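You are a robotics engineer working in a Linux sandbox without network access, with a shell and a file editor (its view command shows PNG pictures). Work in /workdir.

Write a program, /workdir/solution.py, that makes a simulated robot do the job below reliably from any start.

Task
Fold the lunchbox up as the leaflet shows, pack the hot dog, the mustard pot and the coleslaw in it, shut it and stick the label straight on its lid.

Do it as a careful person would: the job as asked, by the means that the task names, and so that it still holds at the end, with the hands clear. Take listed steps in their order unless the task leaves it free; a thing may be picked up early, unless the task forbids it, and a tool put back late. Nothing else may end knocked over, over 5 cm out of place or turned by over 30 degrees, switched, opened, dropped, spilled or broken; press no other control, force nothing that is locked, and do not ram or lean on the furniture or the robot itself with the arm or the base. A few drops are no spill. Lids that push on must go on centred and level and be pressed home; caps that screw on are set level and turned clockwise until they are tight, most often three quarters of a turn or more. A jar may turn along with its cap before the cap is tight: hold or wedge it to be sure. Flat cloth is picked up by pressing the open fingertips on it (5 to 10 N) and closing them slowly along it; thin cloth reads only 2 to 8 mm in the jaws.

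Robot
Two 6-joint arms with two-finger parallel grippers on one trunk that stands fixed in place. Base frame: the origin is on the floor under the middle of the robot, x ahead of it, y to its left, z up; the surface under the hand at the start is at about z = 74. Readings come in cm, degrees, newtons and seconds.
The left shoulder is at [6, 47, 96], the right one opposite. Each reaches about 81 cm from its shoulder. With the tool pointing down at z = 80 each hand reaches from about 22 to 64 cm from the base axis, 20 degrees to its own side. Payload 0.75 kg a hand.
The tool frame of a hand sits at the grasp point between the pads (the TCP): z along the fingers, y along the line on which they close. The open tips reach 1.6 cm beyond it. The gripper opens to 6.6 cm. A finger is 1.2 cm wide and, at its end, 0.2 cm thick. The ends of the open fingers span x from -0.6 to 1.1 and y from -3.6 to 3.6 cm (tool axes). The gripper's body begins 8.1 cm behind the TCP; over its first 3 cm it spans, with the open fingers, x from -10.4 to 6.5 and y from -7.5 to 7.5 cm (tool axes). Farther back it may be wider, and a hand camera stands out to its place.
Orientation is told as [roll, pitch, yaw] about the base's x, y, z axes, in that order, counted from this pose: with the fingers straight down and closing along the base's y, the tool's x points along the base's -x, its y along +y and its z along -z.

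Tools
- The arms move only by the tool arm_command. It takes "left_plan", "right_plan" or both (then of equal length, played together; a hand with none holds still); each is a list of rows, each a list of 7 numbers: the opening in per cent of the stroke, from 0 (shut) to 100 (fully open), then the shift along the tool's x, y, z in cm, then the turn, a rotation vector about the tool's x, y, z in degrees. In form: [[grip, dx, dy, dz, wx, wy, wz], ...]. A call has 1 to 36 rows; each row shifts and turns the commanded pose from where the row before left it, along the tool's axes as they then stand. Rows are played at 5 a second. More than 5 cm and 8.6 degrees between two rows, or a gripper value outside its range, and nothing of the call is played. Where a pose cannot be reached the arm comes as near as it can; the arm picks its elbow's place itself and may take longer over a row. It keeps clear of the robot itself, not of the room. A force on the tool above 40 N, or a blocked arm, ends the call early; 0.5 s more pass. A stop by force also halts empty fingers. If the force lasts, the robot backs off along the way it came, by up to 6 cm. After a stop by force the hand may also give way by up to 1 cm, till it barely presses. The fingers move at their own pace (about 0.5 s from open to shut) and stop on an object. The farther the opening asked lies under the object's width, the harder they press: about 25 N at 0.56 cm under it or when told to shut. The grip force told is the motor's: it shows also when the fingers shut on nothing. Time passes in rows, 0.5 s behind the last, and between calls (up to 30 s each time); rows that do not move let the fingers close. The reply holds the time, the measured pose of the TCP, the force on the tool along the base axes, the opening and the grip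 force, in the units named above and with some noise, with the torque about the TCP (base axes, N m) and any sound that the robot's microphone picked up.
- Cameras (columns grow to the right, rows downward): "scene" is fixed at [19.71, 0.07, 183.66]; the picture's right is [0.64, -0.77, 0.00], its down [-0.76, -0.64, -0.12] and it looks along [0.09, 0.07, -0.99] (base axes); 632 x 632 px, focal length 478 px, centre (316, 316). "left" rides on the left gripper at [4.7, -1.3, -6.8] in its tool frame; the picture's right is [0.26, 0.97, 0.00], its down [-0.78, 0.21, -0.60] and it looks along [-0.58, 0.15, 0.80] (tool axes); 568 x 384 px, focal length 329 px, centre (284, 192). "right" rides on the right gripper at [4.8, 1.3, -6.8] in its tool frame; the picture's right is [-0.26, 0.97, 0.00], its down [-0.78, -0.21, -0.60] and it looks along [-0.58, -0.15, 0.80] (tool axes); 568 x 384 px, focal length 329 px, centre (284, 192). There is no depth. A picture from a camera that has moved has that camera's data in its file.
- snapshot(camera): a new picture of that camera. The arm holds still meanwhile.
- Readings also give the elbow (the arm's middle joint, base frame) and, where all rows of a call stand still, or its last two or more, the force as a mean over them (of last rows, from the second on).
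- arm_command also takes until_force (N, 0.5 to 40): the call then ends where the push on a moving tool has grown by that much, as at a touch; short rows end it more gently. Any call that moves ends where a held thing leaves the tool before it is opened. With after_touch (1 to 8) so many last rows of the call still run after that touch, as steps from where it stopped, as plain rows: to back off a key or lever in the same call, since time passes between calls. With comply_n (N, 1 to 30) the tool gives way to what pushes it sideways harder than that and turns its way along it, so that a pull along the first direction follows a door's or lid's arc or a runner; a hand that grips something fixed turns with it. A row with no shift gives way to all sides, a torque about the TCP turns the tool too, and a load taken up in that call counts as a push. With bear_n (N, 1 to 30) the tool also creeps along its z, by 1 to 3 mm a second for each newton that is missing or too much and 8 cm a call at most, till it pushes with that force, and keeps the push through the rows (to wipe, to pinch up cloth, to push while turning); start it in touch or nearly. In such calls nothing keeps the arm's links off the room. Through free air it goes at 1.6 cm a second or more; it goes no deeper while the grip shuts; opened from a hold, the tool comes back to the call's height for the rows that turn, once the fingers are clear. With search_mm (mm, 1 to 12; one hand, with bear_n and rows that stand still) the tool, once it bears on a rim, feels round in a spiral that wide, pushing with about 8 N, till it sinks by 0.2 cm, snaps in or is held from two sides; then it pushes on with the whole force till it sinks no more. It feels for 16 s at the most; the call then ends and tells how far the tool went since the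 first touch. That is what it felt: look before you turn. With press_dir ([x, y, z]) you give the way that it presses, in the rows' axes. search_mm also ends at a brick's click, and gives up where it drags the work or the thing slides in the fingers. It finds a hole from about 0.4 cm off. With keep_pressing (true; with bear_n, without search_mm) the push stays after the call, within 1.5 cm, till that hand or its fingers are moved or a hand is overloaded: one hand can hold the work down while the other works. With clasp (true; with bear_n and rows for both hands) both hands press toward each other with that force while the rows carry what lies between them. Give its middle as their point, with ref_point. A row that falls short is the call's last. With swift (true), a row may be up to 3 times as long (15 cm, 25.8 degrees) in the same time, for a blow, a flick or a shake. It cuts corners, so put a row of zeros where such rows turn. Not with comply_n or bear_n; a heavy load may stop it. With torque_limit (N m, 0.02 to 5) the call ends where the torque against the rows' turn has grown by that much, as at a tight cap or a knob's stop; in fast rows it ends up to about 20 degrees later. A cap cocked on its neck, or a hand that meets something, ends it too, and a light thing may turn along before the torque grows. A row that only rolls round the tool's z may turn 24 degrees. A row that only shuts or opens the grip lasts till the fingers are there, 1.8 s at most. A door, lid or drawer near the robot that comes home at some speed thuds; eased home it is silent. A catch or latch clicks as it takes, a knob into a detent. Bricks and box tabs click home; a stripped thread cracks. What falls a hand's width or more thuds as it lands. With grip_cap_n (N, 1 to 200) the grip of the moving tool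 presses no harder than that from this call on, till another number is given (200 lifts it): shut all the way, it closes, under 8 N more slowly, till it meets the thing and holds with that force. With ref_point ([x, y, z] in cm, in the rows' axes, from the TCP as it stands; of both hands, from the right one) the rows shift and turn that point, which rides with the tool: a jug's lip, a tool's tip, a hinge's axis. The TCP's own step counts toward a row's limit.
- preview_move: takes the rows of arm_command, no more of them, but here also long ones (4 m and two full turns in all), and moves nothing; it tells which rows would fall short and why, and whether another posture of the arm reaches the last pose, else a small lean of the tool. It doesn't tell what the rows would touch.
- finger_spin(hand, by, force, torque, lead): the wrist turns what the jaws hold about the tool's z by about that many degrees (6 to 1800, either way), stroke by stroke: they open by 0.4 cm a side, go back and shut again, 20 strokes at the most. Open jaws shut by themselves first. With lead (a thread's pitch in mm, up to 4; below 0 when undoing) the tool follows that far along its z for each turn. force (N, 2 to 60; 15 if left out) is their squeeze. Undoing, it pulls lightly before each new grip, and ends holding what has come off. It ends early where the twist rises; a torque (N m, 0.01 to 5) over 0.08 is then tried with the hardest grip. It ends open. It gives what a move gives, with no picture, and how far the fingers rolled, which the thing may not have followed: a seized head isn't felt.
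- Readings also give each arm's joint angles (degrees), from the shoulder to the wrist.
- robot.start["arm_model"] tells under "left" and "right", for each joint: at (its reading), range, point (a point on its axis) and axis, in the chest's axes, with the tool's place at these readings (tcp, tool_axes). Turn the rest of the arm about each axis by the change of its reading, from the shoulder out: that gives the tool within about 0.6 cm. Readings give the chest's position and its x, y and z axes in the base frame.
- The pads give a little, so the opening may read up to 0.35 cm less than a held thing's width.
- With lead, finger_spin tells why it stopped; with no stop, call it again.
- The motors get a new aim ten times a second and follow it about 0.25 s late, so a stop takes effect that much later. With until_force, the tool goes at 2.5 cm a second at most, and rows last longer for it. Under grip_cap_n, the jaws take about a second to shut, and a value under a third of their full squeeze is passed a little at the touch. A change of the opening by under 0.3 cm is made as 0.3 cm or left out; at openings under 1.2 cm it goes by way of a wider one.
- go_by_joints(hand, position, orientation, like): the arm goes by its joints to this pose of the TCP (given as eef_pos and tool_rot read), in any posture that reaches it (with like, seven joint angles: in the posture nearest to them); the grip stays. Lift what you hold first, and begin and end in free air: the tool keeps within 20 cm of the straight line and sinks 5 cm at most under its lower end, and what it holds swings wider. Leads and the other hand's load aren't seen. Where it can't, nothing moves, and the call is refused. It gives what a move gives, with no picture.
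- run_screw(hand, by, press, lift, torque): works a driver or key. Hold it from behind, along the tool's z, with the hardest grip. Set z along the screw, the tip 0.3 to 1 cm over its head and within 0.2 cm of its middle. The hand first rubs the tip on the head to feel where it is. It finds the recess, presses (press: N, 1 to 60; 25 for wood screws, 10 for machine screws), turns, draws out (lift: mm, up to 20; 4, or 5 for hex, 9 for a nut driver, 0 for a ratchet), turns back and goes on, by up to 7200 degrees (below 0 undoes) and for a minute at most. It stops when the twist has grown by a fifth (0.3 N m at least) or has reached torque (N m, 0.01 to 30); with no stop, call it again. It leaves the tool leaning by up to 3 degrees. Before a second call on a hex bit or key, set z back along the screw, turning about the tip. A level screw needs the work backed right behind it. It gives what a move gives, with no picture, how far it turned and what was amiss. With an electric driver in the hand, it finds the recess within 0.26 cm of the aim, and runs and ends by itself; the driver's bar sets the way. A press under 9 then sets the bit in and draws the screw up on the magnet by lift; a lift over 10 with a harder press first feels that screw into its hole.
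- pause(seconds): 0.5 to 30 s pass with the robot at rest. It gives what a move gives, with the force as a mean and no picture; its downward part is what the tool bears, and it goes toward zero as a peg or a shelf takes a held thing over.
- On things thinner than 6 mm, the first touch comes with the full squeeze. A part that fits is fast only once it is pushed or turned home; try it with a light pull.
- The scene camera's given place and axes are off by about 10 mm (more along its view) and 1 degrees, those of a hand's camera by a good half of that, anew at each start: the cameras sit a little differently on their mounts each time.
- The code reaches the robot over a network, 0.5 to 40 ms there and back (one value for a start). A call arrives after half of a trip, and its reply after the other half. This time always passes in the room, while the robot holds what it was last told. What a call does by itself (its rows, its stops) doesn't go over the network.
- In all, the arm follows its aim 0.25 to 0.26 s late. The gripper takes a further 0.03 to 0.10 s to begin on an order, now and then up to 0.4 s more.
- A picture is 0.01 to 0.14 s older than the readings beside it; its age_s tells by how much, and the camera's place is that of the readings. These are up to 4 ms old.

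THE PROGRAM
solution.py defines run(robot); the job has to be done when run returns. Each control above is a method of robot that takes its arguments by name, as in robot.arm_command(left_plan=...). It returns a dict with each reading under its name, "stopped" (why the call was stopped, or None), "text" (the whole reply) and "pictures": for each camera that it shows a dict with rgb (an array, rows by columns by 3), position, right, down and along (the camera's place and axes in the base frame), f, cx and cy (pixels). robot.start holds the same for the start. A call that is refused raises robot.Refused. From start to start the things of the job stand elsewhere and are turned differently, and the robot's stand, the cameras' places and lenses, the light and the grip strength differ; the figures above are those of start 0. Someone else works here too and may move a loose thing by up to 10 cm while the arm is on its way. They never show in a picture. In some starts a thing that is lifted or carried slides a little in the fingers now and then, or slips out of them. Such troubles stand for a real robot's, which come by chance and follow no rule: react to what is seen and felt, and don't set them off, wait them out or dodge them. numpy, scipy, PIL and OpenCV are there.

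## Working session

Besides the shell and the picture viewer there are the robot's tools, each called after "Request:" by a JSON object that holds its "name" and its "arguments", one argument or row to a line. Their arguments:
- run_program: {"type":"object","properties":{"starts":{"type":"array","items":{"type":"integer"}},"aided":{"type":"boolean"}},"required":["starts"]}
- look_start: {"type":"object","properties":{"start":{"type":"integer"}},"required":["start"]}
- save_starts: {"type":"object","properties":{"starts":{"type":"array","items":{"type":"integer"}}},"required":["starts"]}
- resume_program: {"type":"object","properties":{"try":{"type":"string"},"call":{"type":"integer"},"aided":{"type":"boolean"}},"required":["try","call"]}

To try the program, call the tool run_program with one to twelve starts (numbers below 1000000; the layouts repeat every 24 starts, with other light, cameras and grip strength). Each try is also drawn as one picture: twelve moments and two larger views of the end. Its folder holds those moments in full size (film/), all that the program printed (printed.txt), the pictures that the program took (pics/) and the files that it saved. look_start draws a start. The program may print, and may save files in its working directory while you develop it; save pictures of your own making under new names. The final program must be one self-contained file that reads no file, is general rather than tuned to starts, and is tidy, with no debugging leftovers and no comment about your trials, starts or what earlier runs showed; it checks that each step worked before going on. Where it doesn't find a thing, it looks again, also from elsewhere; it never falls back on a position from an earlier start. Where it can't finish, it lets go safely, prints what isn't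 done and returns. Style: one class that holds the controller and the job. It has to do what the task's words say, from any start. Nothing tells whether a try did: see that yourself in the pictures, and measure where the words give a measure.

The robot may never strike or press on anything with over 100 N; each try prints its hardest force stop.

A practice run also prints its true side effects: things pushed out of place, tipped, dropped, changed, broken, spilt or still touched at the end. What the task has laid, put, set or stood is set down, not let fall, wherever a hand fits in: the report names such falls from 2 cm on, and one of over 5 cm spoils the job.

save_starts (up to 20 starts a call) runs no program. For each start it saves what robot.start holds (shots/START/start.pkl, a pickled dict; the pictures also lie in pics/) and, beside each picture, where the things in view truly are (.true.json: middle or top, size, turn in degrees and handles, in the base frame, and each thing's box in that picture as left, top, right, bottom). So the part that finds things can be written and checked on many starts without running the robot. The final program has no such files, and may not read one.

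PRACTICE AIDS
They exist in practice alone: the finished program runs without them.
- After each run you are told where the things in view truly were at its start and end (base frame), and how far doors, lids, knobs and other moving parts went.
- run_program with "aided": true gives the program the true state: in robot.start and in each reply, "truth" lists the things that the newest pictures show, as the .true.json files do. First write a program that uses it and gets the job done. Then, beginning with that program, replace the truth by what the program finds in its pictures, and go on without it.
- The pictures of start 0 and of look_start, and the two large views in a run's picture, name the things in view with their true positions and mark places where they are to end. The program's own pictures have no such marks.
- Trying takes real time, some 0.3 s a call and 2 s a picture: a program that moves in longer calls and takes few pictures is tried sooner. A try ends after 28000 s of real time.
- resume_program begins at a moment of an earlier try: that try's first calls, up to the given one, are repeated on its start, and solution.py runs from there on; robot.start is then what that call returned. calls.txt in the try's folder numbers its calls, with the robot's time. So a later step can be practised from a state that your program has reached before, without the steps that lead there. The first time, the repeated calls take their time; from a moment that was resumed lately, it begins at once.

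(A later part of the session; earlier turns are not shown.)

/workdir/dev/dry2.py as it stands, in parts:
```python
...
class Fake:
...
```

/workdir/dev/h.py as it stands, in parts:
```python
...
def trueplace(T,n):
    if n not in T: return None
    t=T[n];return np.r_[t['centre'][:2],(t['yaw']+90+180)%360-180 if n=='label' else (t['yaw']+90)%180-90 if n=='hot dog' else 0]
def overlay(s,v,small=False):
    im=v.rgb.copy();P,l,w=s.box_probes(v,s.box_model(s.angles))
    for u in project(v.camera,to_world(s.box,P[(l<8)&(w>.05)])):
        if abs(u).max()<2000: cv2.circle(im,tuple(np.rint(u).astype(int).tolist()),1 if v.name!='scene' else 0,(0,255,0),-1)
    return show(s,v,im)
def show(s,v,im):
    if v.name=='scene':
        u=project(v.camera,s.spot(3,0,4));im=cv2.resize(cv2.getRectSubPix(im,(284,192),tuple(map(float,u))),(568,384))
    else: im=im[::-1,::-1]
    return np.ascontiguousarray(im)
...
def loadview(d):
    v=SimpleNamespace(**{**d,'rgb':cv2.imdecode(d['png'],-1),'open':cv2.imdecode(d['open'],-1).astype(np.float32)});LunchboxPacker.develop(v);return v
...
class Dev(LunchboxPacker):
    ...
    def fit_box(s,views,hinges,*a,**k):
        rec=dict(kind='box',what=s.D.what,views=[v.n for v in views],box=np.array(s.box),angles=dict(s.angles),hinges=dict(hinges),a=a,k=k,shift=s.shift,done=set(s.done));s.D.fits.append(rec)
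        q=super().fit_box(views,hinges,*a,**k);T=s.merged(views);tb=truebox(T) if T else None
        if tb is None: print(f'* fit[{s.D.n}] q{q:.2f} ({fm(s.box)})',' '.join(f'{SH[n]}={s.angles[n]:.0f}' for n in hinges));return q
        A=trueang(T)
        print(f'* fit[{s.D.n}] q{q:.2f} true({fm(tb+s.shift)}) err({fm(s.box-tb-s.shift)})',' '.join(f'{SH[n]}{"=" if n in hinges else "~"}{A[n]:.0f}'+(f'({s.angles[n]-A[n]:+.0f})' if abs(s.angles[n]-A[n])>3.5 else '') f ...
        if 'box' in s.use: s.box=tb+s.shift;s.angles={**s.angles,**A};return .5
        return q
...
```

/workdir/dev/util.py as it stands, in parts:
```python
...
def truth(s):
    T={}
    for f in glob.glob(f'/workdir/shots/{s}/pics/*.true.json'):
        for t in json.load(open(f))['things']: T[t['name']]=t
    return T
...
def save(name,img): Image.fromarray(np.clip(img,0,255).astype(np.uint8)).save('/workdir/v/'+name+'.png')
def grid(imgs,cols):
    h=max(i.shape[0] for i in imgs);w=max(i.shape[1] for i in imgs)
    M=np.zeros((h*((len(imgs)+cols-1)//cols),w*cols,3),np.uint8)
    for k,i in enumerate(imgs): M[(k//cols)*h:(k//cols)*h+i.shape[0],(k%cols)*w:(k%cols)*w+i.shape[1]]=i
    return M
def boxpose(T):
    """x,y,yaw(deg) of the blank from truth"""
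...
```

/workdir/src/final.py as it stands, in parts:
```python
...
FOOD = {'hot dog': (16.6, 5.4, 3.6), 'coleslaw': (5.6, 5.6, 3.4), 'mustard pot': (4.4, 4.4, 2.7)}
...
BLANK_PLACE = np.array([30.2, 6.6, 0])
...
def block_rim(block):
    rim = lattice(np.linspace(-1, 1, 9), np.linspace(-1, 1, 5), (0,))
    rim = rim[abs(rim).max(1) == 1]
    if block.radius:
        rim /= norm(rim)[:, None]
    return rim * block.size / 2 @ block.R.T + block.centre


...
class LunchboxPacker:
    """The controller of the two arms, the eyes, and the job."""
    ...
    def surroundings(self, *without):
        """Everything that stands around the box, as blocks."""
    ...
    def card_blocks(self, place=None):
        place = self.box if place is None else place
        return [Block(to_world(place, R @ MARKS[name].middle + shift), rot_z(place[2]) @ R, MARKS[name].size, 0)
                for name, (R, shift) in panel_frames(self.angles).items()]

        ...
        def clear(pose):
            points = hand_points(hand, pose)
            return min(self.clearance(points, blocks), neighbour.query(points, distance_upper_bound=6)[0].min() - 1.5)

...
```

Request:
{"name": "run_program", "arguments": {
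  "starts": [4,1],
  "aided": true
}}

```text
start 4: the program ran to its end; ended at 209 s after 120 calls; force stops 0; side effects: lunch box lid is still touched; picture: runs/082_start4/film.png
truly, at the start (base frame, cm): lunchbox middle [30.8, 11.4, 74.2], turned -73.0 degrees; hot dog middle [30.6, 39.3, 76.0], turned 45.0 degrees; lunchbox inside top [31.2, 11.5, 74.3], turned -73.0 degrees; mustard pot middle [45.0, 29.9, 75.6], turned 51.0 degrees; coleslaw middle [51.8, 44.0, 75.7], turned 136.0 degrees; label middle [43.4, -35.1, 81.5], turned -90.0 degrees; lunchbox right front ear middle [25.7, -3.7, 74.2], turned to -0.0 degrees (shut 90.0, open 0.0); lunchbox right outer wall middle [34.9, -1.5, 74.2], turned to 0.0 degrees (shut 90.0, open 0.0); lunchbox right wall top middle [35.9, -4.8, 74.2], turned to 0.0 degrees (shut 90.0, open 0.0); lunchbox front wall middle [21.8, 8.5, 74.2], turned to -0.0 degrees (shut 90.0, open 0.0); lunchbox right inner wall middle [37.0, -8.1, 74.2], turned to -0.0 degrees (shut 90.0, open 0.0); lunchbox left back ear middle [36.0, 26.5, 74.2], turned to 0.0 degrees (shut 90.0, open 0.0); lunchbox right back ear middle [43.7, 1.9, 74.1], turned to 0.0 degrees (shut 90.0, open 0.0); lunchbox left inner wall middle [24.7, 30.8, 74.2], turned to -0.0 degrees (shut 90.0, open 0.0); lunchbox left wall top middle [25.7, 27.6, 74.2], turned to -0.0 degrees (shut 90.0, open 0.0); lunchbox left lid wing middle [45.6, 28.1, 74.1], turned to -0.0 degrees (shut 90.0, open 0.0)
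truly, at the end (base frame, cm): lunchbox middle [42.2, 4.6, 80.1], turned -90.0 degrees; hot dog middle [30.0, 45.3, 75.8], turned -1.0 degrees; lunchbox inside top [42.5, 4.6, 79.8], turned -90.0 degrees; mustard pot middle [44.1, 45.4, 75.3], turned 52.0 degrees; coleslaw middle [51.8, 44.0, 75.7], turned 136.0 degrees; label middle [43.4, -35.1, 81.5], turned -90.0 degrees; lunchbox right lid wing middle [57.3, -7.0, 74.1], turned to 0.1 degrees (shut 90.0, open 0.0); lunchbox left front ear middle [39.9, 17.4, 89.1], turned to 1.0 degrees (shut 90.0, open 0.0); lunchbox lid middle [57.2, 4.6, 74.1], turned to 0.4 degrees (shut 90.0, open 0.0); lunchbox right back ear middle [47.7, -8.3, 74.2], turned to 0.1 degrees (shut 90.0, open 0.0); lunchbox back wall middle [47.8, 4.6, 74.2], turned to 67.4 degrees (shut 90.0, open 0.0); lunchbox tuck flap middle [65.1, 4.6, 76.4], turned to 53.0 degrees (shut 90.0, open 0.0); lunchbox left wall top middle [42.3, 21.5, 80.1], turned to 0.1 degrees (shut 90.0, open 0.0); lunchbox left outer wall middle [42.2, 18.1, 80.1], turned to 0.3 degrees (shut 90.0, open 0.0); lunchbox left inner wall middle [42.3, 25.0, 80.1], turned to -0.0 degrees (shut 90.0, open 0.0); lunchbox right outer wall middle [42.2, -8.9, 80.1], turned to 0.1 degrees (shut 90.0, open 0.0)
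truly, parts that move: lunchbox right front ear turns from 90 (shut) to 0 (open) degrees: -0 at the start, -0.1 to 1.4 on the way, 0.2 at the end; lunchbox right outer wall turns from 90 (shut) to 0 (open) degrees: 0 at the start, 0 to 3.7 on the way, 0.1 at the end; lunchbox right wall top turns from 90 (shut) to 0 (open) degrees: 0 at the start, 0 to 0.1 on the way, 0 at the end; lunchbox front wall turns from 90 (shut) to 0 (open) degrees: -0 at the start, -0 to 48.7 on the way, 22.3 at the end; lunchbox right inner wall turns from 90 (shut) to 0 (open) degrees: -0 at the start, -0 to -0 on the way, 0 at the end; lunchbox left back ear turns from 90 (shut) to 0 (open) degrees: 0 at the start, -16.9 to 0.1 on the way, -5.4 at the end; lunchbox right back ear turns from 90 (shut) to 0 (open) degrees: 0 at the start, -5.4 to 0.3 on the way, 0.1 at the end; lunchbox left inner wall turns from 90 (shut) to 0 (open) degrees: -0 at the start, -0 to -0 on the way, -0 at the end

start 1: the program ran to its end; ended at 524 s after 274 calls; force stops 2, the hardest at 40 N; side effects: lunch box front is still touched; lunch box right inner is still touched; picture: runs/082_start1/film.png
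truly, at the start (base frame, cm): lunchbox middle [29.9, 11.1, 74.2], turned -93.0 degrees; hot dog middle [36.6, 40.5, 76.0], turned -104.0 degrees; lunchbox inside top [30.3, 11.1, 74.3], turned -93.0 degrees; mustard pot middle [57.1, 27.6, 75.3], turned -62.0 degrees; coleslaw middle [48.3, 41.3, 75.7], turned -180.0 degrees; label middle [41.7, -33.7, 81.5], turned -79.0 degrees; lunchbox right outer wall middle [29.2, -2.3, 74.2], turned to 0.0 degrees (shut 90.0, open 0.0); lunchbox right wall top middle [29.0, -5.8, 74.2], turned to 0.0 degrees (shut 90.0, open 0.0); lunchbox right front ear middle [19.8, -1.2, 74.2], turned to -0.0 degrees (shut 90.0, open 0.0); lunchbox right inner wall middle [28.8, -9.3, 74.2], turned to 0.0 degrees (shut 90.0, open 0.0); lunchbox right back ear middle [38.7, -2.2, 74.1], turned to 0.0 degrees (shut 90.0, open 0.0); lunchbox front wall middle [20.4, 11.6, 74.2], turned to 0.0 degrees (shut 90.0, open 0.0); lunchbox back wall middle [39.5, 10.6, 74.1], turned to 0.0 degrees (shut 90.0, open 0.0); lunchbox left inner wall middle [31.0, 31.5, 74.2], turned to -0.0 degrees (shut 90.0, open 0.0); lunchbox left wall top middle [30.8, 28.1, 74.2], turned to -0.0 degrees (shut 90.0, open 0.0); lunchbox left outer wall middle [30.7, 24.6, 74.2], turned to 0.0 degrees (shut 90.0, open 0.0)
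truly, at the end (base frame, cm): lunchbox middle [38.7, 11.6, 74.1], turned -89.0 degrees; hot dog middle [32.4, 44.9, 75.8], turned 179.0 degrees; lunchbox inside top [39.1, 11.6, 74.3], turned -89.0 degrees; mustard pot middle [56.5, 44.7, 75.3], turned -61.0 degrees; coleslaw middle [46.7, 44.8, 75.7], turned 179.0 degrees; label middle [41.7, -33.7, 81.5], turned -79.0 degrees; lunchbox right inner wall middle [38.9, 2.1, 80.4], turned to 42.1 degrees (shut 90.0, open 0.0); lunchbox front wall middle [32.3, 11.4, 77.3], turned to 90.0 degrees (shut 90.0, open 0.0); lunchbox right wall top middle [39.0, -1.2, 80.1], turned to 72.0 degrees (shut 90.0, open 0.0); lunchbox right front ear middle [35.0, 3.0, 77.2], turned to 121.0 degrees (shut 90.0, open 0.0); lunchbox right outer wall middle [39.0, -0.1, 77.0], turned to 64.7 degrees (shut 90.0, open 0.0); lunchbox right back ear middle [42.8, 3.0, 77.2], turned to 118.2 degrees (shut 90.0, open 0.0); lunchbox left wall top middle [38.5, 21.6, 80.5], turned to 82.6 degrees (shut 90.0, open 0.0); lunchbox left inner wall middle [38.5, 21.2, 77.4], turned to 96.7 degrees (shut 90.0, open 0.0); lunchbox left outer wall middle [38.5, 21.9, 77.3], turned to 89.6 degrees (shut 90.0, open 0.0); lunchbox right lid wing middle [46.4, 0.3, 86.8], turned to -17.0 degrees (shut 90.0, open 0.0)
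truly, parts that move: lunchbox right outer wall turns from 90 (shut) to 0 (open) degrees: 0 at the start, 0 to 90.5 on the way, 64.7 at the end; lunchbox right wall top turns from 90 (shut) to 0 (open) degrees: 0 at the start, 0 to 100.5 on the way, 72 at the end; lunchbox right front ear turns from 90 (shut) to 0 (open) degrees: -0 at the start, -27.9 to 150.4 on the way, 121 at the end; lunchbox right inner wall turns from 90 (shut) to 0 (open) degrees: 0 at the start, 0 to 51.3 on the way, 42.1 at the end; lunchbox right back ear turns from 90 (shut) to 0 (open) degrees: 0 at the start, -21.7 to 148.4 on the way, 118.2 at the end; lunchbox front wall turns from 90 (shut) to 0 (open) degrees: 0 at the start, 0 to 148.4 on the way, 90 at the end; lunchbox back wall turns from 90 (shut) to 0 (open) degrees: 0 at the start, 0 to 145.4 on the way, 88.2 at the end; lunchbox left inner wall turns from 90 (shut) to 0 (open) degrees: -0 at the start, -0 to 110.2 on the way, 96.7 at the end
```

```bash
cd /workdir; for d in $(ls -d runs/* | tail -2); do echo $d; grep -v '^  \[' $d/out.txt | cut -c1-220; done
```

```text
runs/082_start1
## [0] 0s find the blank
* calibrated 29.4 11.6 -2.8 err -0.48 0.47 0.25 scene True
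## [30] 45s make room
* label[32] None true(41.2 -33.2 11.0)
* fit[36] q0.42 true(29.5 11.6 -2.8) err(0.1 0.0 -0.0) 
* hot dog[39] (36.0 40.9 75.6) err(-0.1 -0.0 -0.4)
* coleslaw[39] (47.4 41.8 0.0) err(-0.4 0.1 0.0)
* mustard pot[39] (56.4 28.3 0.0) err(-0.2 0.2 0.0)
* hot dog[41] (35.8 41.1 76.5) err(-0.3 0.1 0.5)
* hot dog[43] None true(36.1 41.0 76.0)
* coleslaw[52] (47.5 41.8 0.0) err(-0.3 0.1 0.0)
* coleslaw[54] (47.5 41.8 0.0) err(-0.3 0.1 0.0)
* mustard pot[63] (56.4 28.1 0.0) err(-0.2 0.1 0.0)
* mustard pot[65] (56.5 28.3 0.0) err(-0.1 0.2 0.0)
* fit[79] q0.41 true(30.1 6.9 -1.1) err(0.1 -0.1 0.1) 
* hot dog[82] (31.8 45.5 0.0) err(-0.1 0.2 1.0)
* coleslaw[82] (43.6 41.0 0.0) err(-0.3 0.1 0.0)
* mustard pot[82] (55.7 45.3 0.0) err(-0.3 0.1 0.0)
## [82] 125s make room
* label[84] None true(41.2 -33.2 11.0)
* fit[88] q0.42 true(30.2 6.9 -1.1) err(0.1 -0.2 0.3) 
* hot dog[91] (31.8 45.4 -0.5) err(-0.1 0.1 0.5)
* coleslaw[91] (43.6 41.0 0.0) err(-0.3 0.1 0.0)
* mustard pot[91] (55.7 45.3 0.0) err(-0.3 0.1 0.0)
* coleslaw[93] (43.5 40.9 0.0) err(-0.3 0.0 0.0)
* coleslaw[95] (43.5 40.9 0.0) err(-0.3 0.0 0.0)
## [102] 150s raise the back wall
* fit[111] q0.42 true(30.2 6.9 -1.0) err(0.0 0.1 -0.1) lW=4
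* fit[118] q0.41 true(30.2 7.0 -1.4) err(-0.0 0.1 0.1) lW=20
* fit[128] q0.24 true(39.9 7.6 -3.2) err(-0.0 -0.0 0.2) 
* fit[138] q0.29 true(39.1 7.7 -8.1) err(0.4 -0.3 0.6) lBE~-9(+9) rBE~-9(+9) rW~-17(+18)
* fit[149] q0.33 true(38.0 8.2 -15.2) err(0.0 0.0 -0.1) Lid=1 lBE=-9 lW=6(+6) rBE=-9 rW=-17(+4)
## [149] 256s raise the front wall
* fit[162] q0.34 true(38.1 8.2 -15.7) err(-0.1 0.1 0.2) lFE=-12 rFE=-12
## [162] 293s fold the right ears
* fit[169] q0.34 true(37.9 14.7 -0.5) err(-0.2 0.1 -0.0) 
* fit[182] q0.40 true(37.8 14.7 -0.8) err(0.1 0.2 -0.0) B=70 rFE=85 rBE=83 rW=-17(+6)
## [182] 338s fold the left ears
   !! stopped in row 33 (right hand): the force on the tool passed its limit at 40 N (the readings are from after the stop) (hand on the other arm); the commanded pose is now the measured one
While trying to fold the left ears: stopped in row 33 (right hand): the force on the tool passed its limit at 40 N (the readings are from after the stop) (hand on the other arm); the commanded pose is now the measured on
## [184] 349s fold the left ears
* fit[189] q0.37 true(37.8 14.6 -0.6) err(-0.0 0.1 -0.1) 
* fit[196] q0.36 true(39.0 4.1 0.8) err(0.1 0.1 -0.5) 
* fit[209] q0.37 true(39.1 4.1 0.3) err(-0.1 0.0 0.0) B=71 Lid=0 lFE=89(-91) lBE=83 lW=6(+4)
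## [209] 403s lock the left side
* fit[212] q0.39 true(39.1 4.1 0.3) err(-0.0 0.1 0.0) 
   !! heard: click, click
* fit[234] q0.36 true(39.1 3.6 -0.2) err(0.2 -0.1 0.2) Lid=-1(-5) lW=8
## [234] 450s lock the right side
* fit[242] q0.42 true(38.0 14.3 0.0) err(-0.0 -0.0 -0.0) 
* fit[262] q0.37 true(37.9 11.1 -1.5) err(0.1 0.1 0.3) rI=27(+30) rW=-17
## [262] 504s lock the right side
* fit[266] q0.40 true(38.1 15.3 1.2) err(0.1 0.0 -0.1) 
   !! stopped in row 11 (right hand): the force on the tool passed its limit at 40 N (the readings are from after the stop); the commanded pose is now the measured one
While trying to lock the right side: stopped in row 11 (right hand): the force on the tool passed its limit at 40 N (the readings are from after the stop); the commanded pose is now the measured one
## [274] 524s lock the right side
## end [274] 524s real 526s
runs/082_start4
## [0] 0s find the blank
* calibrated 30.7 11.1 17.4 err -0.11 -0.23 -0.14 scene True
## [30] 45s make room
* label[32] (26.0 -15.5 5.3) err(-17.3 19.8 5.3)
* fit[36] q0.33 true(30.7 11.1 17.3) err(0.1 0.0 0.1) 
* hot dog[39] None true(30.5 39.1 45.0)
* coleslaw[39] (51.7 43.8 0.0) err(0.0 0.0 0.0)
* mustard pot[39] (44.9 29.6 0.0) err(0.0 -0.1 0.0)
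* hot dog[41] (30.5 39.2 45.5) err(0.1 0.2 0.5)
* hot dog[43] (32.6 40.9 45.0) err(2.1 1.8 0.0)
* mustard pot[52] (45.0 29.6 0.0) err(0.1 -0.1 0.0)
* mustard pot[54] (45.0 29.6 0.0) err(0.1 -0.1 0.0)
* fit[68] q0.36 true(30.5 6.4 2.4) err(-0.0 0.0 0.1) 
* hot dog[71] (29.5 45.0 -1.0) err(-0.3 -0.1 0.0)
* coleslaw[71] (51.6 43.7 0.0) err(-0.1 -0.1 0.0)
* mustard pot[71] (43.9 45.2 0.0) err(-0.1 0.0 0.0)
## [71] 98s raise the back wall
* fit[80] q0.29 true(30.6 6.5 2.2) err(-0.0 0.0 0.1) lW=7
* fit[87] q0.27 true(30.6 6.5 2.2) err(0.0 0.1 0.0) lW=20
* fit[97] q0.12 true(39.7 7.3 -3.3) err(0.1 -0.2 0.3) 
* fit[107] q0.26 true(39.1 7.2 -7.1) err(0.0 0.0 0.6) rW~-29(+29)
* fit[118] q0.10 true(37.7 7.7 -13.9) err(0.1 -0.1 -0.2) Lid=1(+6) lBE=-5(+6) lW=7(+20) rBE=-5(+8) rW=-29(+58)
## [118] 204s raise the back wall
While trying to raise the back wall: the left arm cannot reach that far
## [120] 209s raise the back wall
## end [120] 209s real 191s
```

View /workdir/runs/082_start4/film.png

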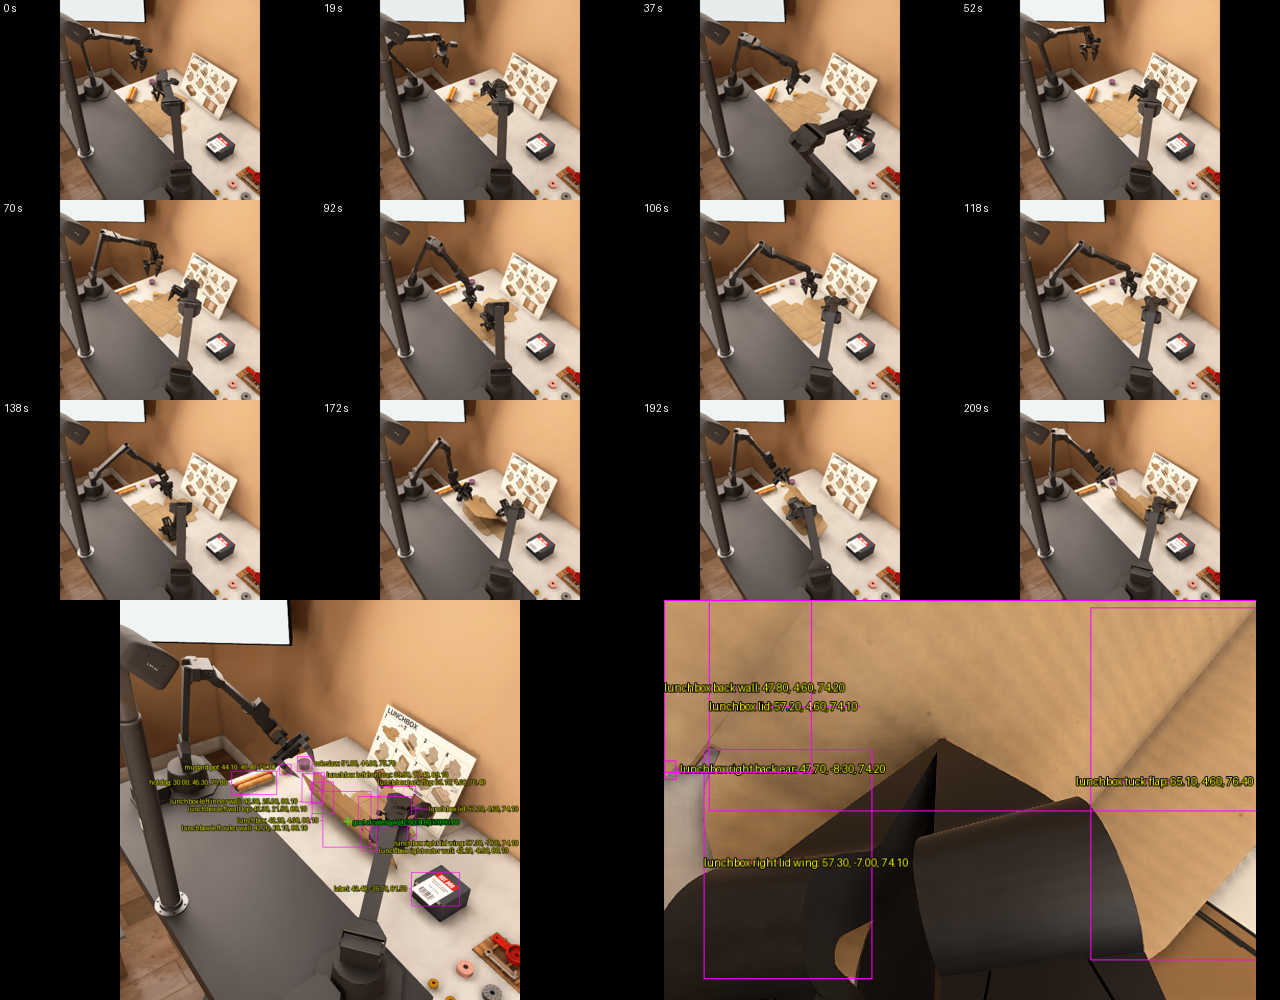

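```bash
cd /workdir; awk '/^## \[71\]/,0' runs/082_start4/out.txt | cut -c1-200
```

```text
## [71] 98s raise the back wall
  [72] 101.0 fold_back:1214>take_wing:1200>lift_wing:1183>pin:1024>travel:589 R(20.2 -5.2 1.8) e(2 -2 0) F(-15 -14 3) g0.00
  [73] 102.5 fold_back:1214>take_wing:1200>lift_wing:1183>pin:1025 R(20.2 -5.2 0.3) e(2 -2 0) F(1 -1 23) g0.00
  [74] 105.9 fold_back:1214>take_wing:1200>lift_wing:1186>pry:1167>travel:589 L(19.9 11.9 3.7) e(-1 -0 0) F(-11 8 3) g6.61
  [75] 107.0 fold_back:1214>take_wing:1200>lift_wing:1186>pry:1168 L(19.9 11.9 0.2) e(-1 -1 -0) F(3 0 10) g6.61
  [76] 109.7 fold_back:1214>take_wing:1200>lift_wing:1186>pry:1172 L(19.8 10.2 4.1) e(-2 -6 1) F(0 1 -6) g3.80
  [77] 110.6 fold_back:1214>take_wing:1200>lift_wing:1187 L(19.9 12.8 4.1) e(-1 -2 -3) F(13 -8 -5) g6.61
  [78] 111.9 fold_back:1214>take_wing:1200>lift_wing:1188 L(12.9 12.9 5.1) e(-1 -1 -3) F(11 -7 -4) g6.61
* fit[80] q0.29 true(30.6 6.5 2.2) err(-0.0 0.0 0.1) lW=7
  [81] 113.4 fold_back:1214>take_wing:1200>lift_wing:1186>pry:1167>travel:589 L(20.1 12.0 3.7) e(1 1 -0) F(-13 6 2) g6.61
  [82] 114.5 fold_back:1214>take_wing:1200>lift_wing:1186>pry:1168 L(20.1 12.0 0.2) e(1 1 -0) F(4 -3 11) g6.61
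  [83] 117.3 fold_back:1214>take_wing:1200>lift_wing:1186>pry:1172 L(20.1 10.7 3.5) e(1 3 -1) F(-0 5 -6) g3.84
  [84] 118.2 fold_back:1214>take_wing:1200>lift_wing:1187 L(19.9 12.5 4.1) e(-1 -1 -0) F(14 -9 -4) g6.57
  [85] 119.5 fold_back:1214>take_wing:1200>lift_wing:1188 L(12.9 12.8 5.1) e(-1 2 -1) F(11 -7 -5) g6.57
* fit[87] q0.27 true(30.6 6.5 2.2) err(0.0 0.1 0.0) lW=20
  [88] 121.8 fold_back:1214>take_wing:1200>lift_wing:1191 R(20.3 -5.2 0.3) e(4 -2 0) F(-2 -2 15) g0.00
  [89] 128.9 fold_back:1214>take_wing:1205>travel:589 L(21.1 15.0 5.8) e(1 -2 1) F(-7 1 3) g4.18
  [90] 132.7 fold_back:1214>take_wing:1206 L(20.9 10.7 1.2) e(7 5 2) F(2 3 7) g0.19
  [91] 134.0 fold_back:1214>take_wing:1208>pinch:1028>grip:488 L(20.9 10.7 1.2) e(7 5 2) F(1 4 8) g0.19
  [92] 138.1 fold_back:1217 R(-3.0 -8.8 0.3) e(0 2 1) F(-2 -3 19) g0.00
  [93] 145.8 fold_back:1219 L(14.5 10.9 12.0) e(5 4 3) F(-5 2 8) g0.19
  [94] 146.8 fold_back:1219 L(15.9 10.9 11.0) e(6 4 2) F(-8 4 8) g0.19
  [95] 149.6 fold_back:1222 L(26.1 10.1 10.7) e(-1 1 -1) F(-17 0 6) g0.19 R(6.3 -8.3 0.3) e(-8 4 1) F(-9 -3 16) g0.00
* fit[97] q0.12 true(39.7 7.3 -3.3) err(0.1 -0.2 0.3) 
  [98] 155.2 fold_back:1229>set_back_crease:1249 L(-1.7 11.0 11.6) e(8 5 8) F(3 6 13) g0.19 R(-1.4 -9.1 0.3) e(-3 3 1) F(-6 -4 19) g0.00
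  [99] 157.8 fold_back:1229>set_back_crease:1250 R(-3.1 -18.9 2.4) e(-1 1 -1) F(6 6 -9) g0.00
  [100] 161.1 fold_back:1229>set_back_crease:1251 L(-4.1 10.5 9.3) e(1 -0 2) F(4 -0 5) g0.19 R(2.9 -6.0 4.3) e(1 -0 7) F(11 8 -4) g0.00
  [101] 162.4 fold_back:1229>set_back_crease:1252 L(-5.2 10.5 7.8) e(3 0 5) F(4 2 9) g0.19 R(2.6 -6.0 3.8) e(3 -0 7) F(6 4 4) g0.00
  [103] 175.2 fold_back:1229>set_back_crease:1254 R(-3.2 -18.9 7.9) e(-2 1 -1) F(8 5 -6) g0.00
  [104] 179.7 fold_back:1229>set_back_crease:1255 L(8.9 10.5 14.2) e(-0 0 4) F(-10 1 6) g0.19
  [105] 181.4 fold_back:1234>grip:488 R(-3.3 -19.0 7.9) e(-3 -0 -1) F(5 4 -7) g6.57
* fit[107] q0.26 true(39.1 7.2 -7.1) err(0.0 0.0 0.6) rW~-29(+29)
  [108] 186.3 fold_back:1237>break_front_crease:1260>pin:1024>travel:589 R(-8.7 -0.3 1.8) e(-2 -3 0) F(-5 -16 4) g0.00
  [109] 187.8 fold_back:1237>break_front_crease:1260>pin:1025 R(-8.6 -0.1 0.3) e(-1 -1 0) F(-2 -6 22) g0.00
  [110] 192.3 fold_back:1237>break_front_crease:1262 L(-7.3 11.1 20.5) e(5 6 -1) F(12 6 -10) g0.19
  [111] 194.0 fold_back:1237>break_front_crease:1263 L(0.9 11.1 19.3) e(3 6 -1) F(-9 6 2) g0.19
  [112] 196.1 fold_back:1237>break_front_crease:1264 R(-8.3 -3.3 5.3) e(-1 -3 0) F(4 11 -5) g0.00
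  [113] 198.2 fold_back:1237>break_front_crease:1265 L(8.8 10.6 14.1) e(-1 1 3) F(-11 2 8) g0.19
  [114] 199.9 fold_back:1238 L(9.2 18.3 15.4) e(1 1 0) F(-1 -1 -7) g4.98
  [115] 203.7 fold_back:1240>survey:913>travel:589 L(-3.7 11.2 18.7) e(-2 1 -3) F(9 -1 -5) g6.57 R(-3.0 -11.1 19.1) e(1 0 1) F(9 10 -1) g6.61
* fit[118] q0.10 true(37.7 7.7 -13.9) err(0.1 -0.1 -0.2) Lid=1(+6) lBE=-5(+6) lW=7(+20) rBE=-5(+8) rW=-29(+58)
## [118] 204s raise the back wall
  [119] 207.3 fold_back:1214>take_wing:1200>lift_wing:1183>pin:1024>travel:589 R(19.6 -4.5 2.6) e(-4 5 8) F(-22 -14 8) g0.00
  [120] 208.8 fold_back:1214>take_wing:1200>lift_wing:1183>pin:1025 R(19.7 -4.7 0.3) e(-3 3 0) F(14 14 22) g0.00
While trying to raise the back wall: the left arm cannot reach that far
## [120] 209s raise the back wall
## end [120] 209s real 191s
```

```bash
cd /workdir/dev; cat > rv.py <<'EOF'
"""offline replay of the finders"""
from h import *
from util import save
_c={}
def load(run):
    if run not in _c: _c.clear();_c[run]=pickle.load(open(glob.glob(f'/workdir/runs/{run}/views.pkl')[0],'rb'))
    return _c[run]
def mk(f):
    s=LunchboxPacker.__new__(LunchboxPacker);s.box=np.array(f['box']);s.angles=dict(f['angles']);s.done=f.get('done',set());return s
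def get(run,n):
    V,F=load(run);f=next(f for f in F if f['views'][-1]==n);return mk(f),f,[loadview(V[k]) for k in f['views']]
gray=lambda a,lo=0,hi=1:np.dstack([np.clip((a-lo)/(hi-lo),0,1)*255]*3).astype(np.uint8)
def half(M,k=.5): return cv2.resize(M,None,fx=k,fy=k,interpolation=cv2.INTER_AREA)
if __name__=='__main__':
    ims=[]
    for a in sys.argv[2:]:
        s,f,views=get(sys.argv[1],int(a));q=s.fit_box(views,f['hinges'],*f['a'],**f['k']);print(q,{SH[n]:round(s.angles[n]) for n in f['hinges']})
        ims+=[overlay(s,v) for v in views]
        if len(sys.argv)==3: ims+=[show(s,v,gray(v.card,-1,1)) for v in views]+[show(s,v,gray(np.max(v.edges,0)+.2*v.known)) for v in views]
    save('a',half(grid(ims,3),.7))
EOF
python3 rv.py 082_start4 118
```

```text
0.10163581653773109 {'B': 0, 'Lid': 7, 'lW': 27, 'rW': 29, 'F': 20, 'lBE': 1, 'rBE': 2}
```

View /workdir/v/a.png

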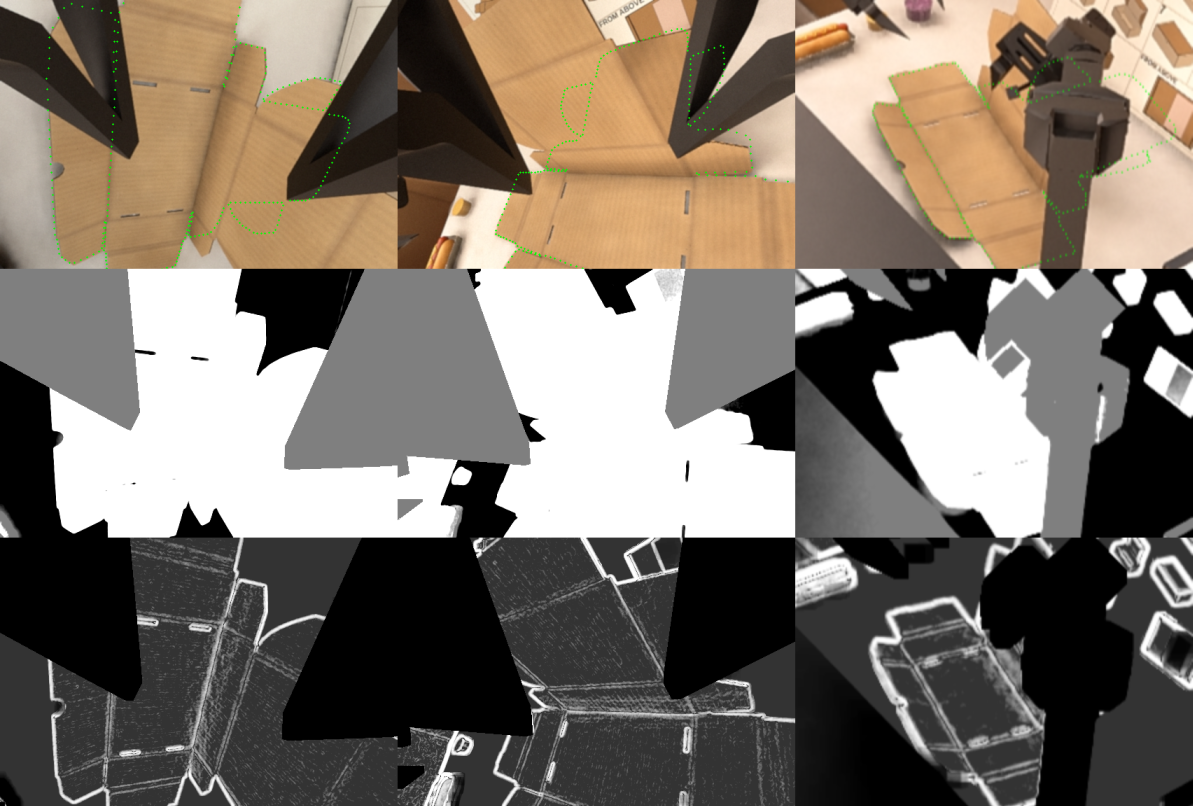

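```bash
cd /workdir; awk '/^## \[209\]/,/^## \[262\]/' runs/082_start1/out.txt | sed 's/fold_side:[0-9]*>//' | cut -c1-200; cd dev; python3 rv.py 082_start1 242 262
```

```text
## [209] 403s lock the left side
  [210] 404.4 hold_box:1313>survey:913>travel:589 L(-3.4 10.6 19.8) e(-0 -6 8) F(-9 2 -0) g6.59
* fit[212] q0.39 true(39.1 4.1 0.3) err(-0.0 0.1 0.0) 
  [213] 406.0 raise_side:1370 R(-6.6 -3.8 9.0) e(-1 3 15) F(-1 -1 -7) g0.22
  [214] 407.7 raise_side:1371>travel:589 L(-1.2 22.4 10.1) e(-1 -7 7) F(2 -1 3) g6.59
  [215] 409.8 raise_side:1372 L(-0.7 19.2 4.1) e(5 -4 7) F(-6 8 5) g6.59
  [216] 412.1 raise_side:1374 L(-0.8 19.1 5.3) e(2 -7 7) F(-8 1 3) g6.59 R(-6.4 -3.7 6.0) e(1 3 20) F(-4 -7 28) g0.22
  [217] 417.4 raise_side:1375 L(-0.7 7.5 14.3) e(3 -8 10) F(-5 5 4) g6.59
  [218] 419.4 raise_side:1377 L(-1.1 19.5 13.3) e(-1 -7 8) F(9 -2 -5) g6.59
  [219] 420.1 fold_side:1432 R(-6.4 -3.7 6.0) e(1 4 20) F(-2 -6 29) g0.22
  [220] 422.5 straighten_back:1384>travel:589 L(10.4 17.4 4.6) e(-0 -6 10) F(-13 2 4) g0.00
  [221] 424.0 straighten_back:1385 L(10.6 7.4 4.5) e(1 -9 10) F(-14 5 5) g0.00
  [222] 426.7 straighten_back:1386 L(6.8 7.6 6.3) e(4 -7 13) F(15 -4 -5) g0.00
  [223] 428.7 straighten_back:1387 L(9.5 17.2 5.0) e(1 -8 6) F(13 -3 -8) g0.00
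  [224] 430.9 roll_side:1411>travel:589 L(-1.2 23.7 6.1) e(-2 -7 4) F(0 1 4) g4.62
  [225] 432.0 roll_side:1412 L(-0.8 19.1 4.2) e(2 -8 5) F(-6 1 6) g4.62
  [226] 434.5 roll_side:1413 L(-0.8 11.1 9.0) e(2 -7 8) F(-6 4 5) g4.62
  [227] 437.0 roll_side:1422 L(-0.5 8.0 6.3) e(3 -6 10) F(3 1 6) g4.67
  [228] 439.7 roll_side:1423 L(-0.3 8.2 2.2) e(7 -6 14) F(-4 13 8) g3.35
  [229] 441.6 roll_side:1424 L(-0.3 9.4 2.3) e(7 -6 12) F(10 -8 -3) g0.92
  [230] 443.6 roll_side:1425 L(-0.7 9.5 0.5) e(3 -5 -0) F(-0 4 10) g0.92
   !! heard: click, click
  [231] 446.3 roll_side:1426 L(-0.9 9.0 9.8) e(1 -10 9) F(-0 0 -7) g2.97
  [232] 449.5 survey:913>travel:589 L(-3.3 10.6 20.1) e(-1 -5 11) F(2 -0 -7) g6.59
* fit[234] q0.36 true(39.1 3.6 -0.2) err(0.2 -0.1 0.2) Lid=-1(-5) lW=8
## [234] 450s lock the right side
  [235] 452.8 hold_box:1305>release_box:1326 R(-6.4 -3.4 11.7) e(1 3 17) F(-1 -1 -7) g4.02
  [236] 455.7 hold_box:1308>travel:589 L(-3.7 4.8 10.7) e(28 8 17) F(12 22 13) g5.10
  [237] 457.3 hold_box:1309 L(-6.3 3.2 4.9) e(1 -8 9) F(2 -2 4) g5.10
  [238] 458.8 hold_box:1310>pinch:1028>grip:488 L(-6.5 3.1 4.9) e(-1 -9 9) F(1 1 6) g0.24
  [239] 461.9 hold_box:1312>shift_box:1322 L(-6.4 3.1 4.9) e(0 -9 9) F(0 1 9) g0.24
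  [240] 463.7 hold_box:1313>survey:913>travel:589 R(-3.3 -10.8 20.8) e(-2 1 18) F(-9 -16 -5) g6.56
* fit[242] q0.42 true(38.0 14.3 0.0) err(-0.0 -0.0 -0.0) 
  [243] 465.2 raise_side:1370 L(-6.2 3.1 8.3) e(2 -8 8) F(-0 0 -7) g0.24
  [244] 468.5 raise_side:1371>travel:589 R(-1.2 -22.8 10.9) e(-0 3 15) F(9 7 -5) g6.56
  [245] 470.5 raise_side:1372 R(-1.0 -19.4 5.0) e(2 2 16) F(-8 -8 4) g6.59
  [246] 472.8 raise_side:1374 L(-6.4 3.2 4.8) e(0 -8 8) F(-2 3 30) g0.24 R(-1.2 -19.5 5.9) e(-2 3 13) F(2 1 3) g6.59
  [247] 478.2 raise_side:1375 R(-0.9 -8.1 15.3) e(1 3 20) F(-8 -10 2) g6.56
  [248] 480.1 raise_side:1377 R(-1.1 -19.8 14.2) e(-1 3 17) F(9 9 -6) g6.56
  [249] 480.8 fold_side:1432 L(-6.3 3.2 4.8) e(1 -8 8) F(-3 4 28) g0.24
  [250] 482.2 roll_side:1411>travel:589 R(-1.1 -23.9 7.4) e(-1 5 17) F(-7 -4 5) g4.56
  [251] 483.3 roll_side:1412 R(-1.1 -19.6 5.3) e(-1 3 16) F(-7 -7 6) g4.56
  [252] 485.8 roll_side:1413 R(-1.0 -11.4 9.9) e(-0 4 18) F(-9 -10 3) g4.56
  [253] 487.2 roll_side:1417 L(-6.4 5.7 4.9) e(-0 -6 6) F(4 -4 -6) g0.24
  [254] 489.1 roll_side:1418 L(-6.1 3.2 4.8) e(3 -8 8) F(-5 11 29) g0.24 R(-1.0 -11.5 9.8) e(0 2 16) F(8 9 -6) g4.56
  [255] 491.6 roll_side:1422 R(-0.5 -7.7 8.4) e(2 9 31) F(-11 -17 16) g4.54
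  [256] 494.8 roll_side:1423 R(-0.1 -7.4 6.6) e(9 14 58) F(-13 -26 26) g3.35
  [257] 496.7 roll_side:1424 R(-0.6 -8.3 5.1) e(4 17 41) F(10 20 4) g0.00
  [258] 498.7 roll_side:1425 R(-0.9 -8.0 4.1) e(1 20 36) F(-3 -4 23) g0.00
  [259] 501.4 roll_side:1426 R(-1.2 -9.5 10.8) e(-2 5 19) F(-1 -2 -6) g2.97
  [260] 503.8 survey:913>travel:589 R(-3.2 -11.2 20.9) e(-0 -1 19) F(11 13 1) g6.56
* fit[262] q0.37 true(37.9 11.1 -1.5) err(0.1 0.1 0.3) rI=27(+30) rW=-17
## [262] 504s lock the right side
0.4162670914518423 {}
0.36853072194233794 {'rO': 48, 'rT': 74, 'rI': 57, 'Lid': -1, 'rW': -15}
```

View /workdir/v/a.png

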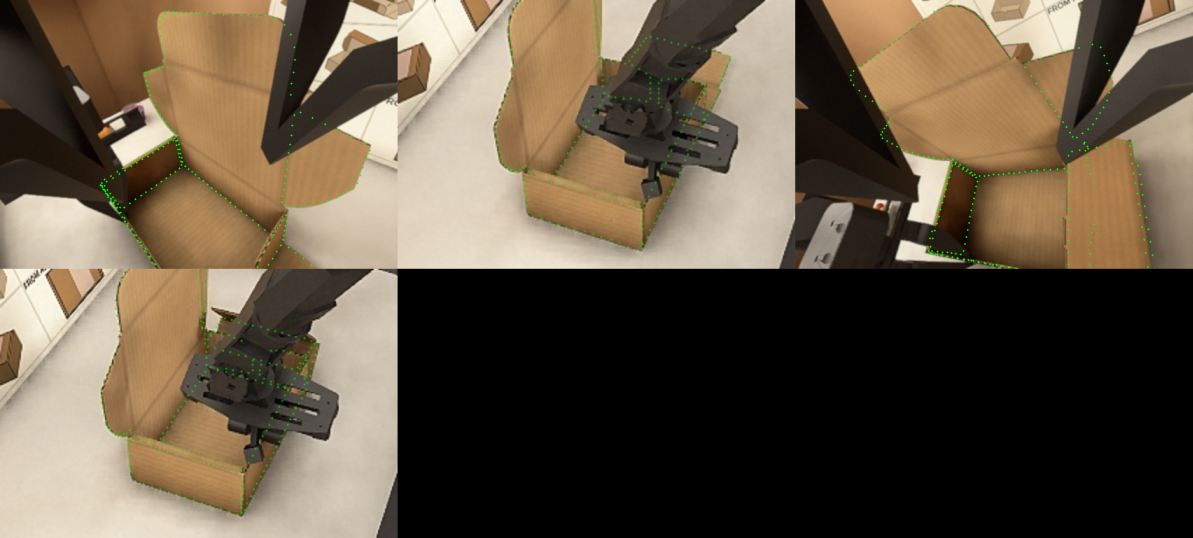

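```bash
cd /workdir/dev; cat > t1.py <<'EOF'
from dry2 import *
from util import save
ims=[]
for n in range(24):
    T=truth(n);s=LunchboxPacker(Fake(n));s.box=boxpose(T);s.food={k:trueplace(T,k) for k in FOOD};s.label=trueplace(T,'label')
    im=np.full((165,320,3),255,np.uint8);px=lambda P:np.rint(np.c_[(58-P[:,1])*3,(68-P[:,0])*3]).astype(np.int32)
    def draw(b,c,fill=1):
        P=cv2.convexHull(px(block_rim(b)));cv2.fillConvexPoly(im,P,c) if fill else cv2.polylines(im,[P],True,c)
    for b in s.card_blocks(): draw(b,(220,180,120))
    for b in s.card_blocks(BLANK_PLACE): draw(b,(170,170,170),0)
    for b,c in zip(s.surroundings('table','stand','leaflet'),[(200,60,30),(150,50,170),(200,200,0),(50,50,50),(120,200,250)]): draw(b,c)
    cv2.line(im,(0,149),(320,149),(0,0,0));cv2.line(im,(15,0),(15,165),(0,0,0));cv2.line(im,(52,0),(52,165),(0,200,0));cv2.putText(im,str(n),(285,18),0,.6,(0,0,0),2);ims.append(im)
save('a',grid(ims,4))
EOF
python3 t1.py
```

```text
(no output)
```

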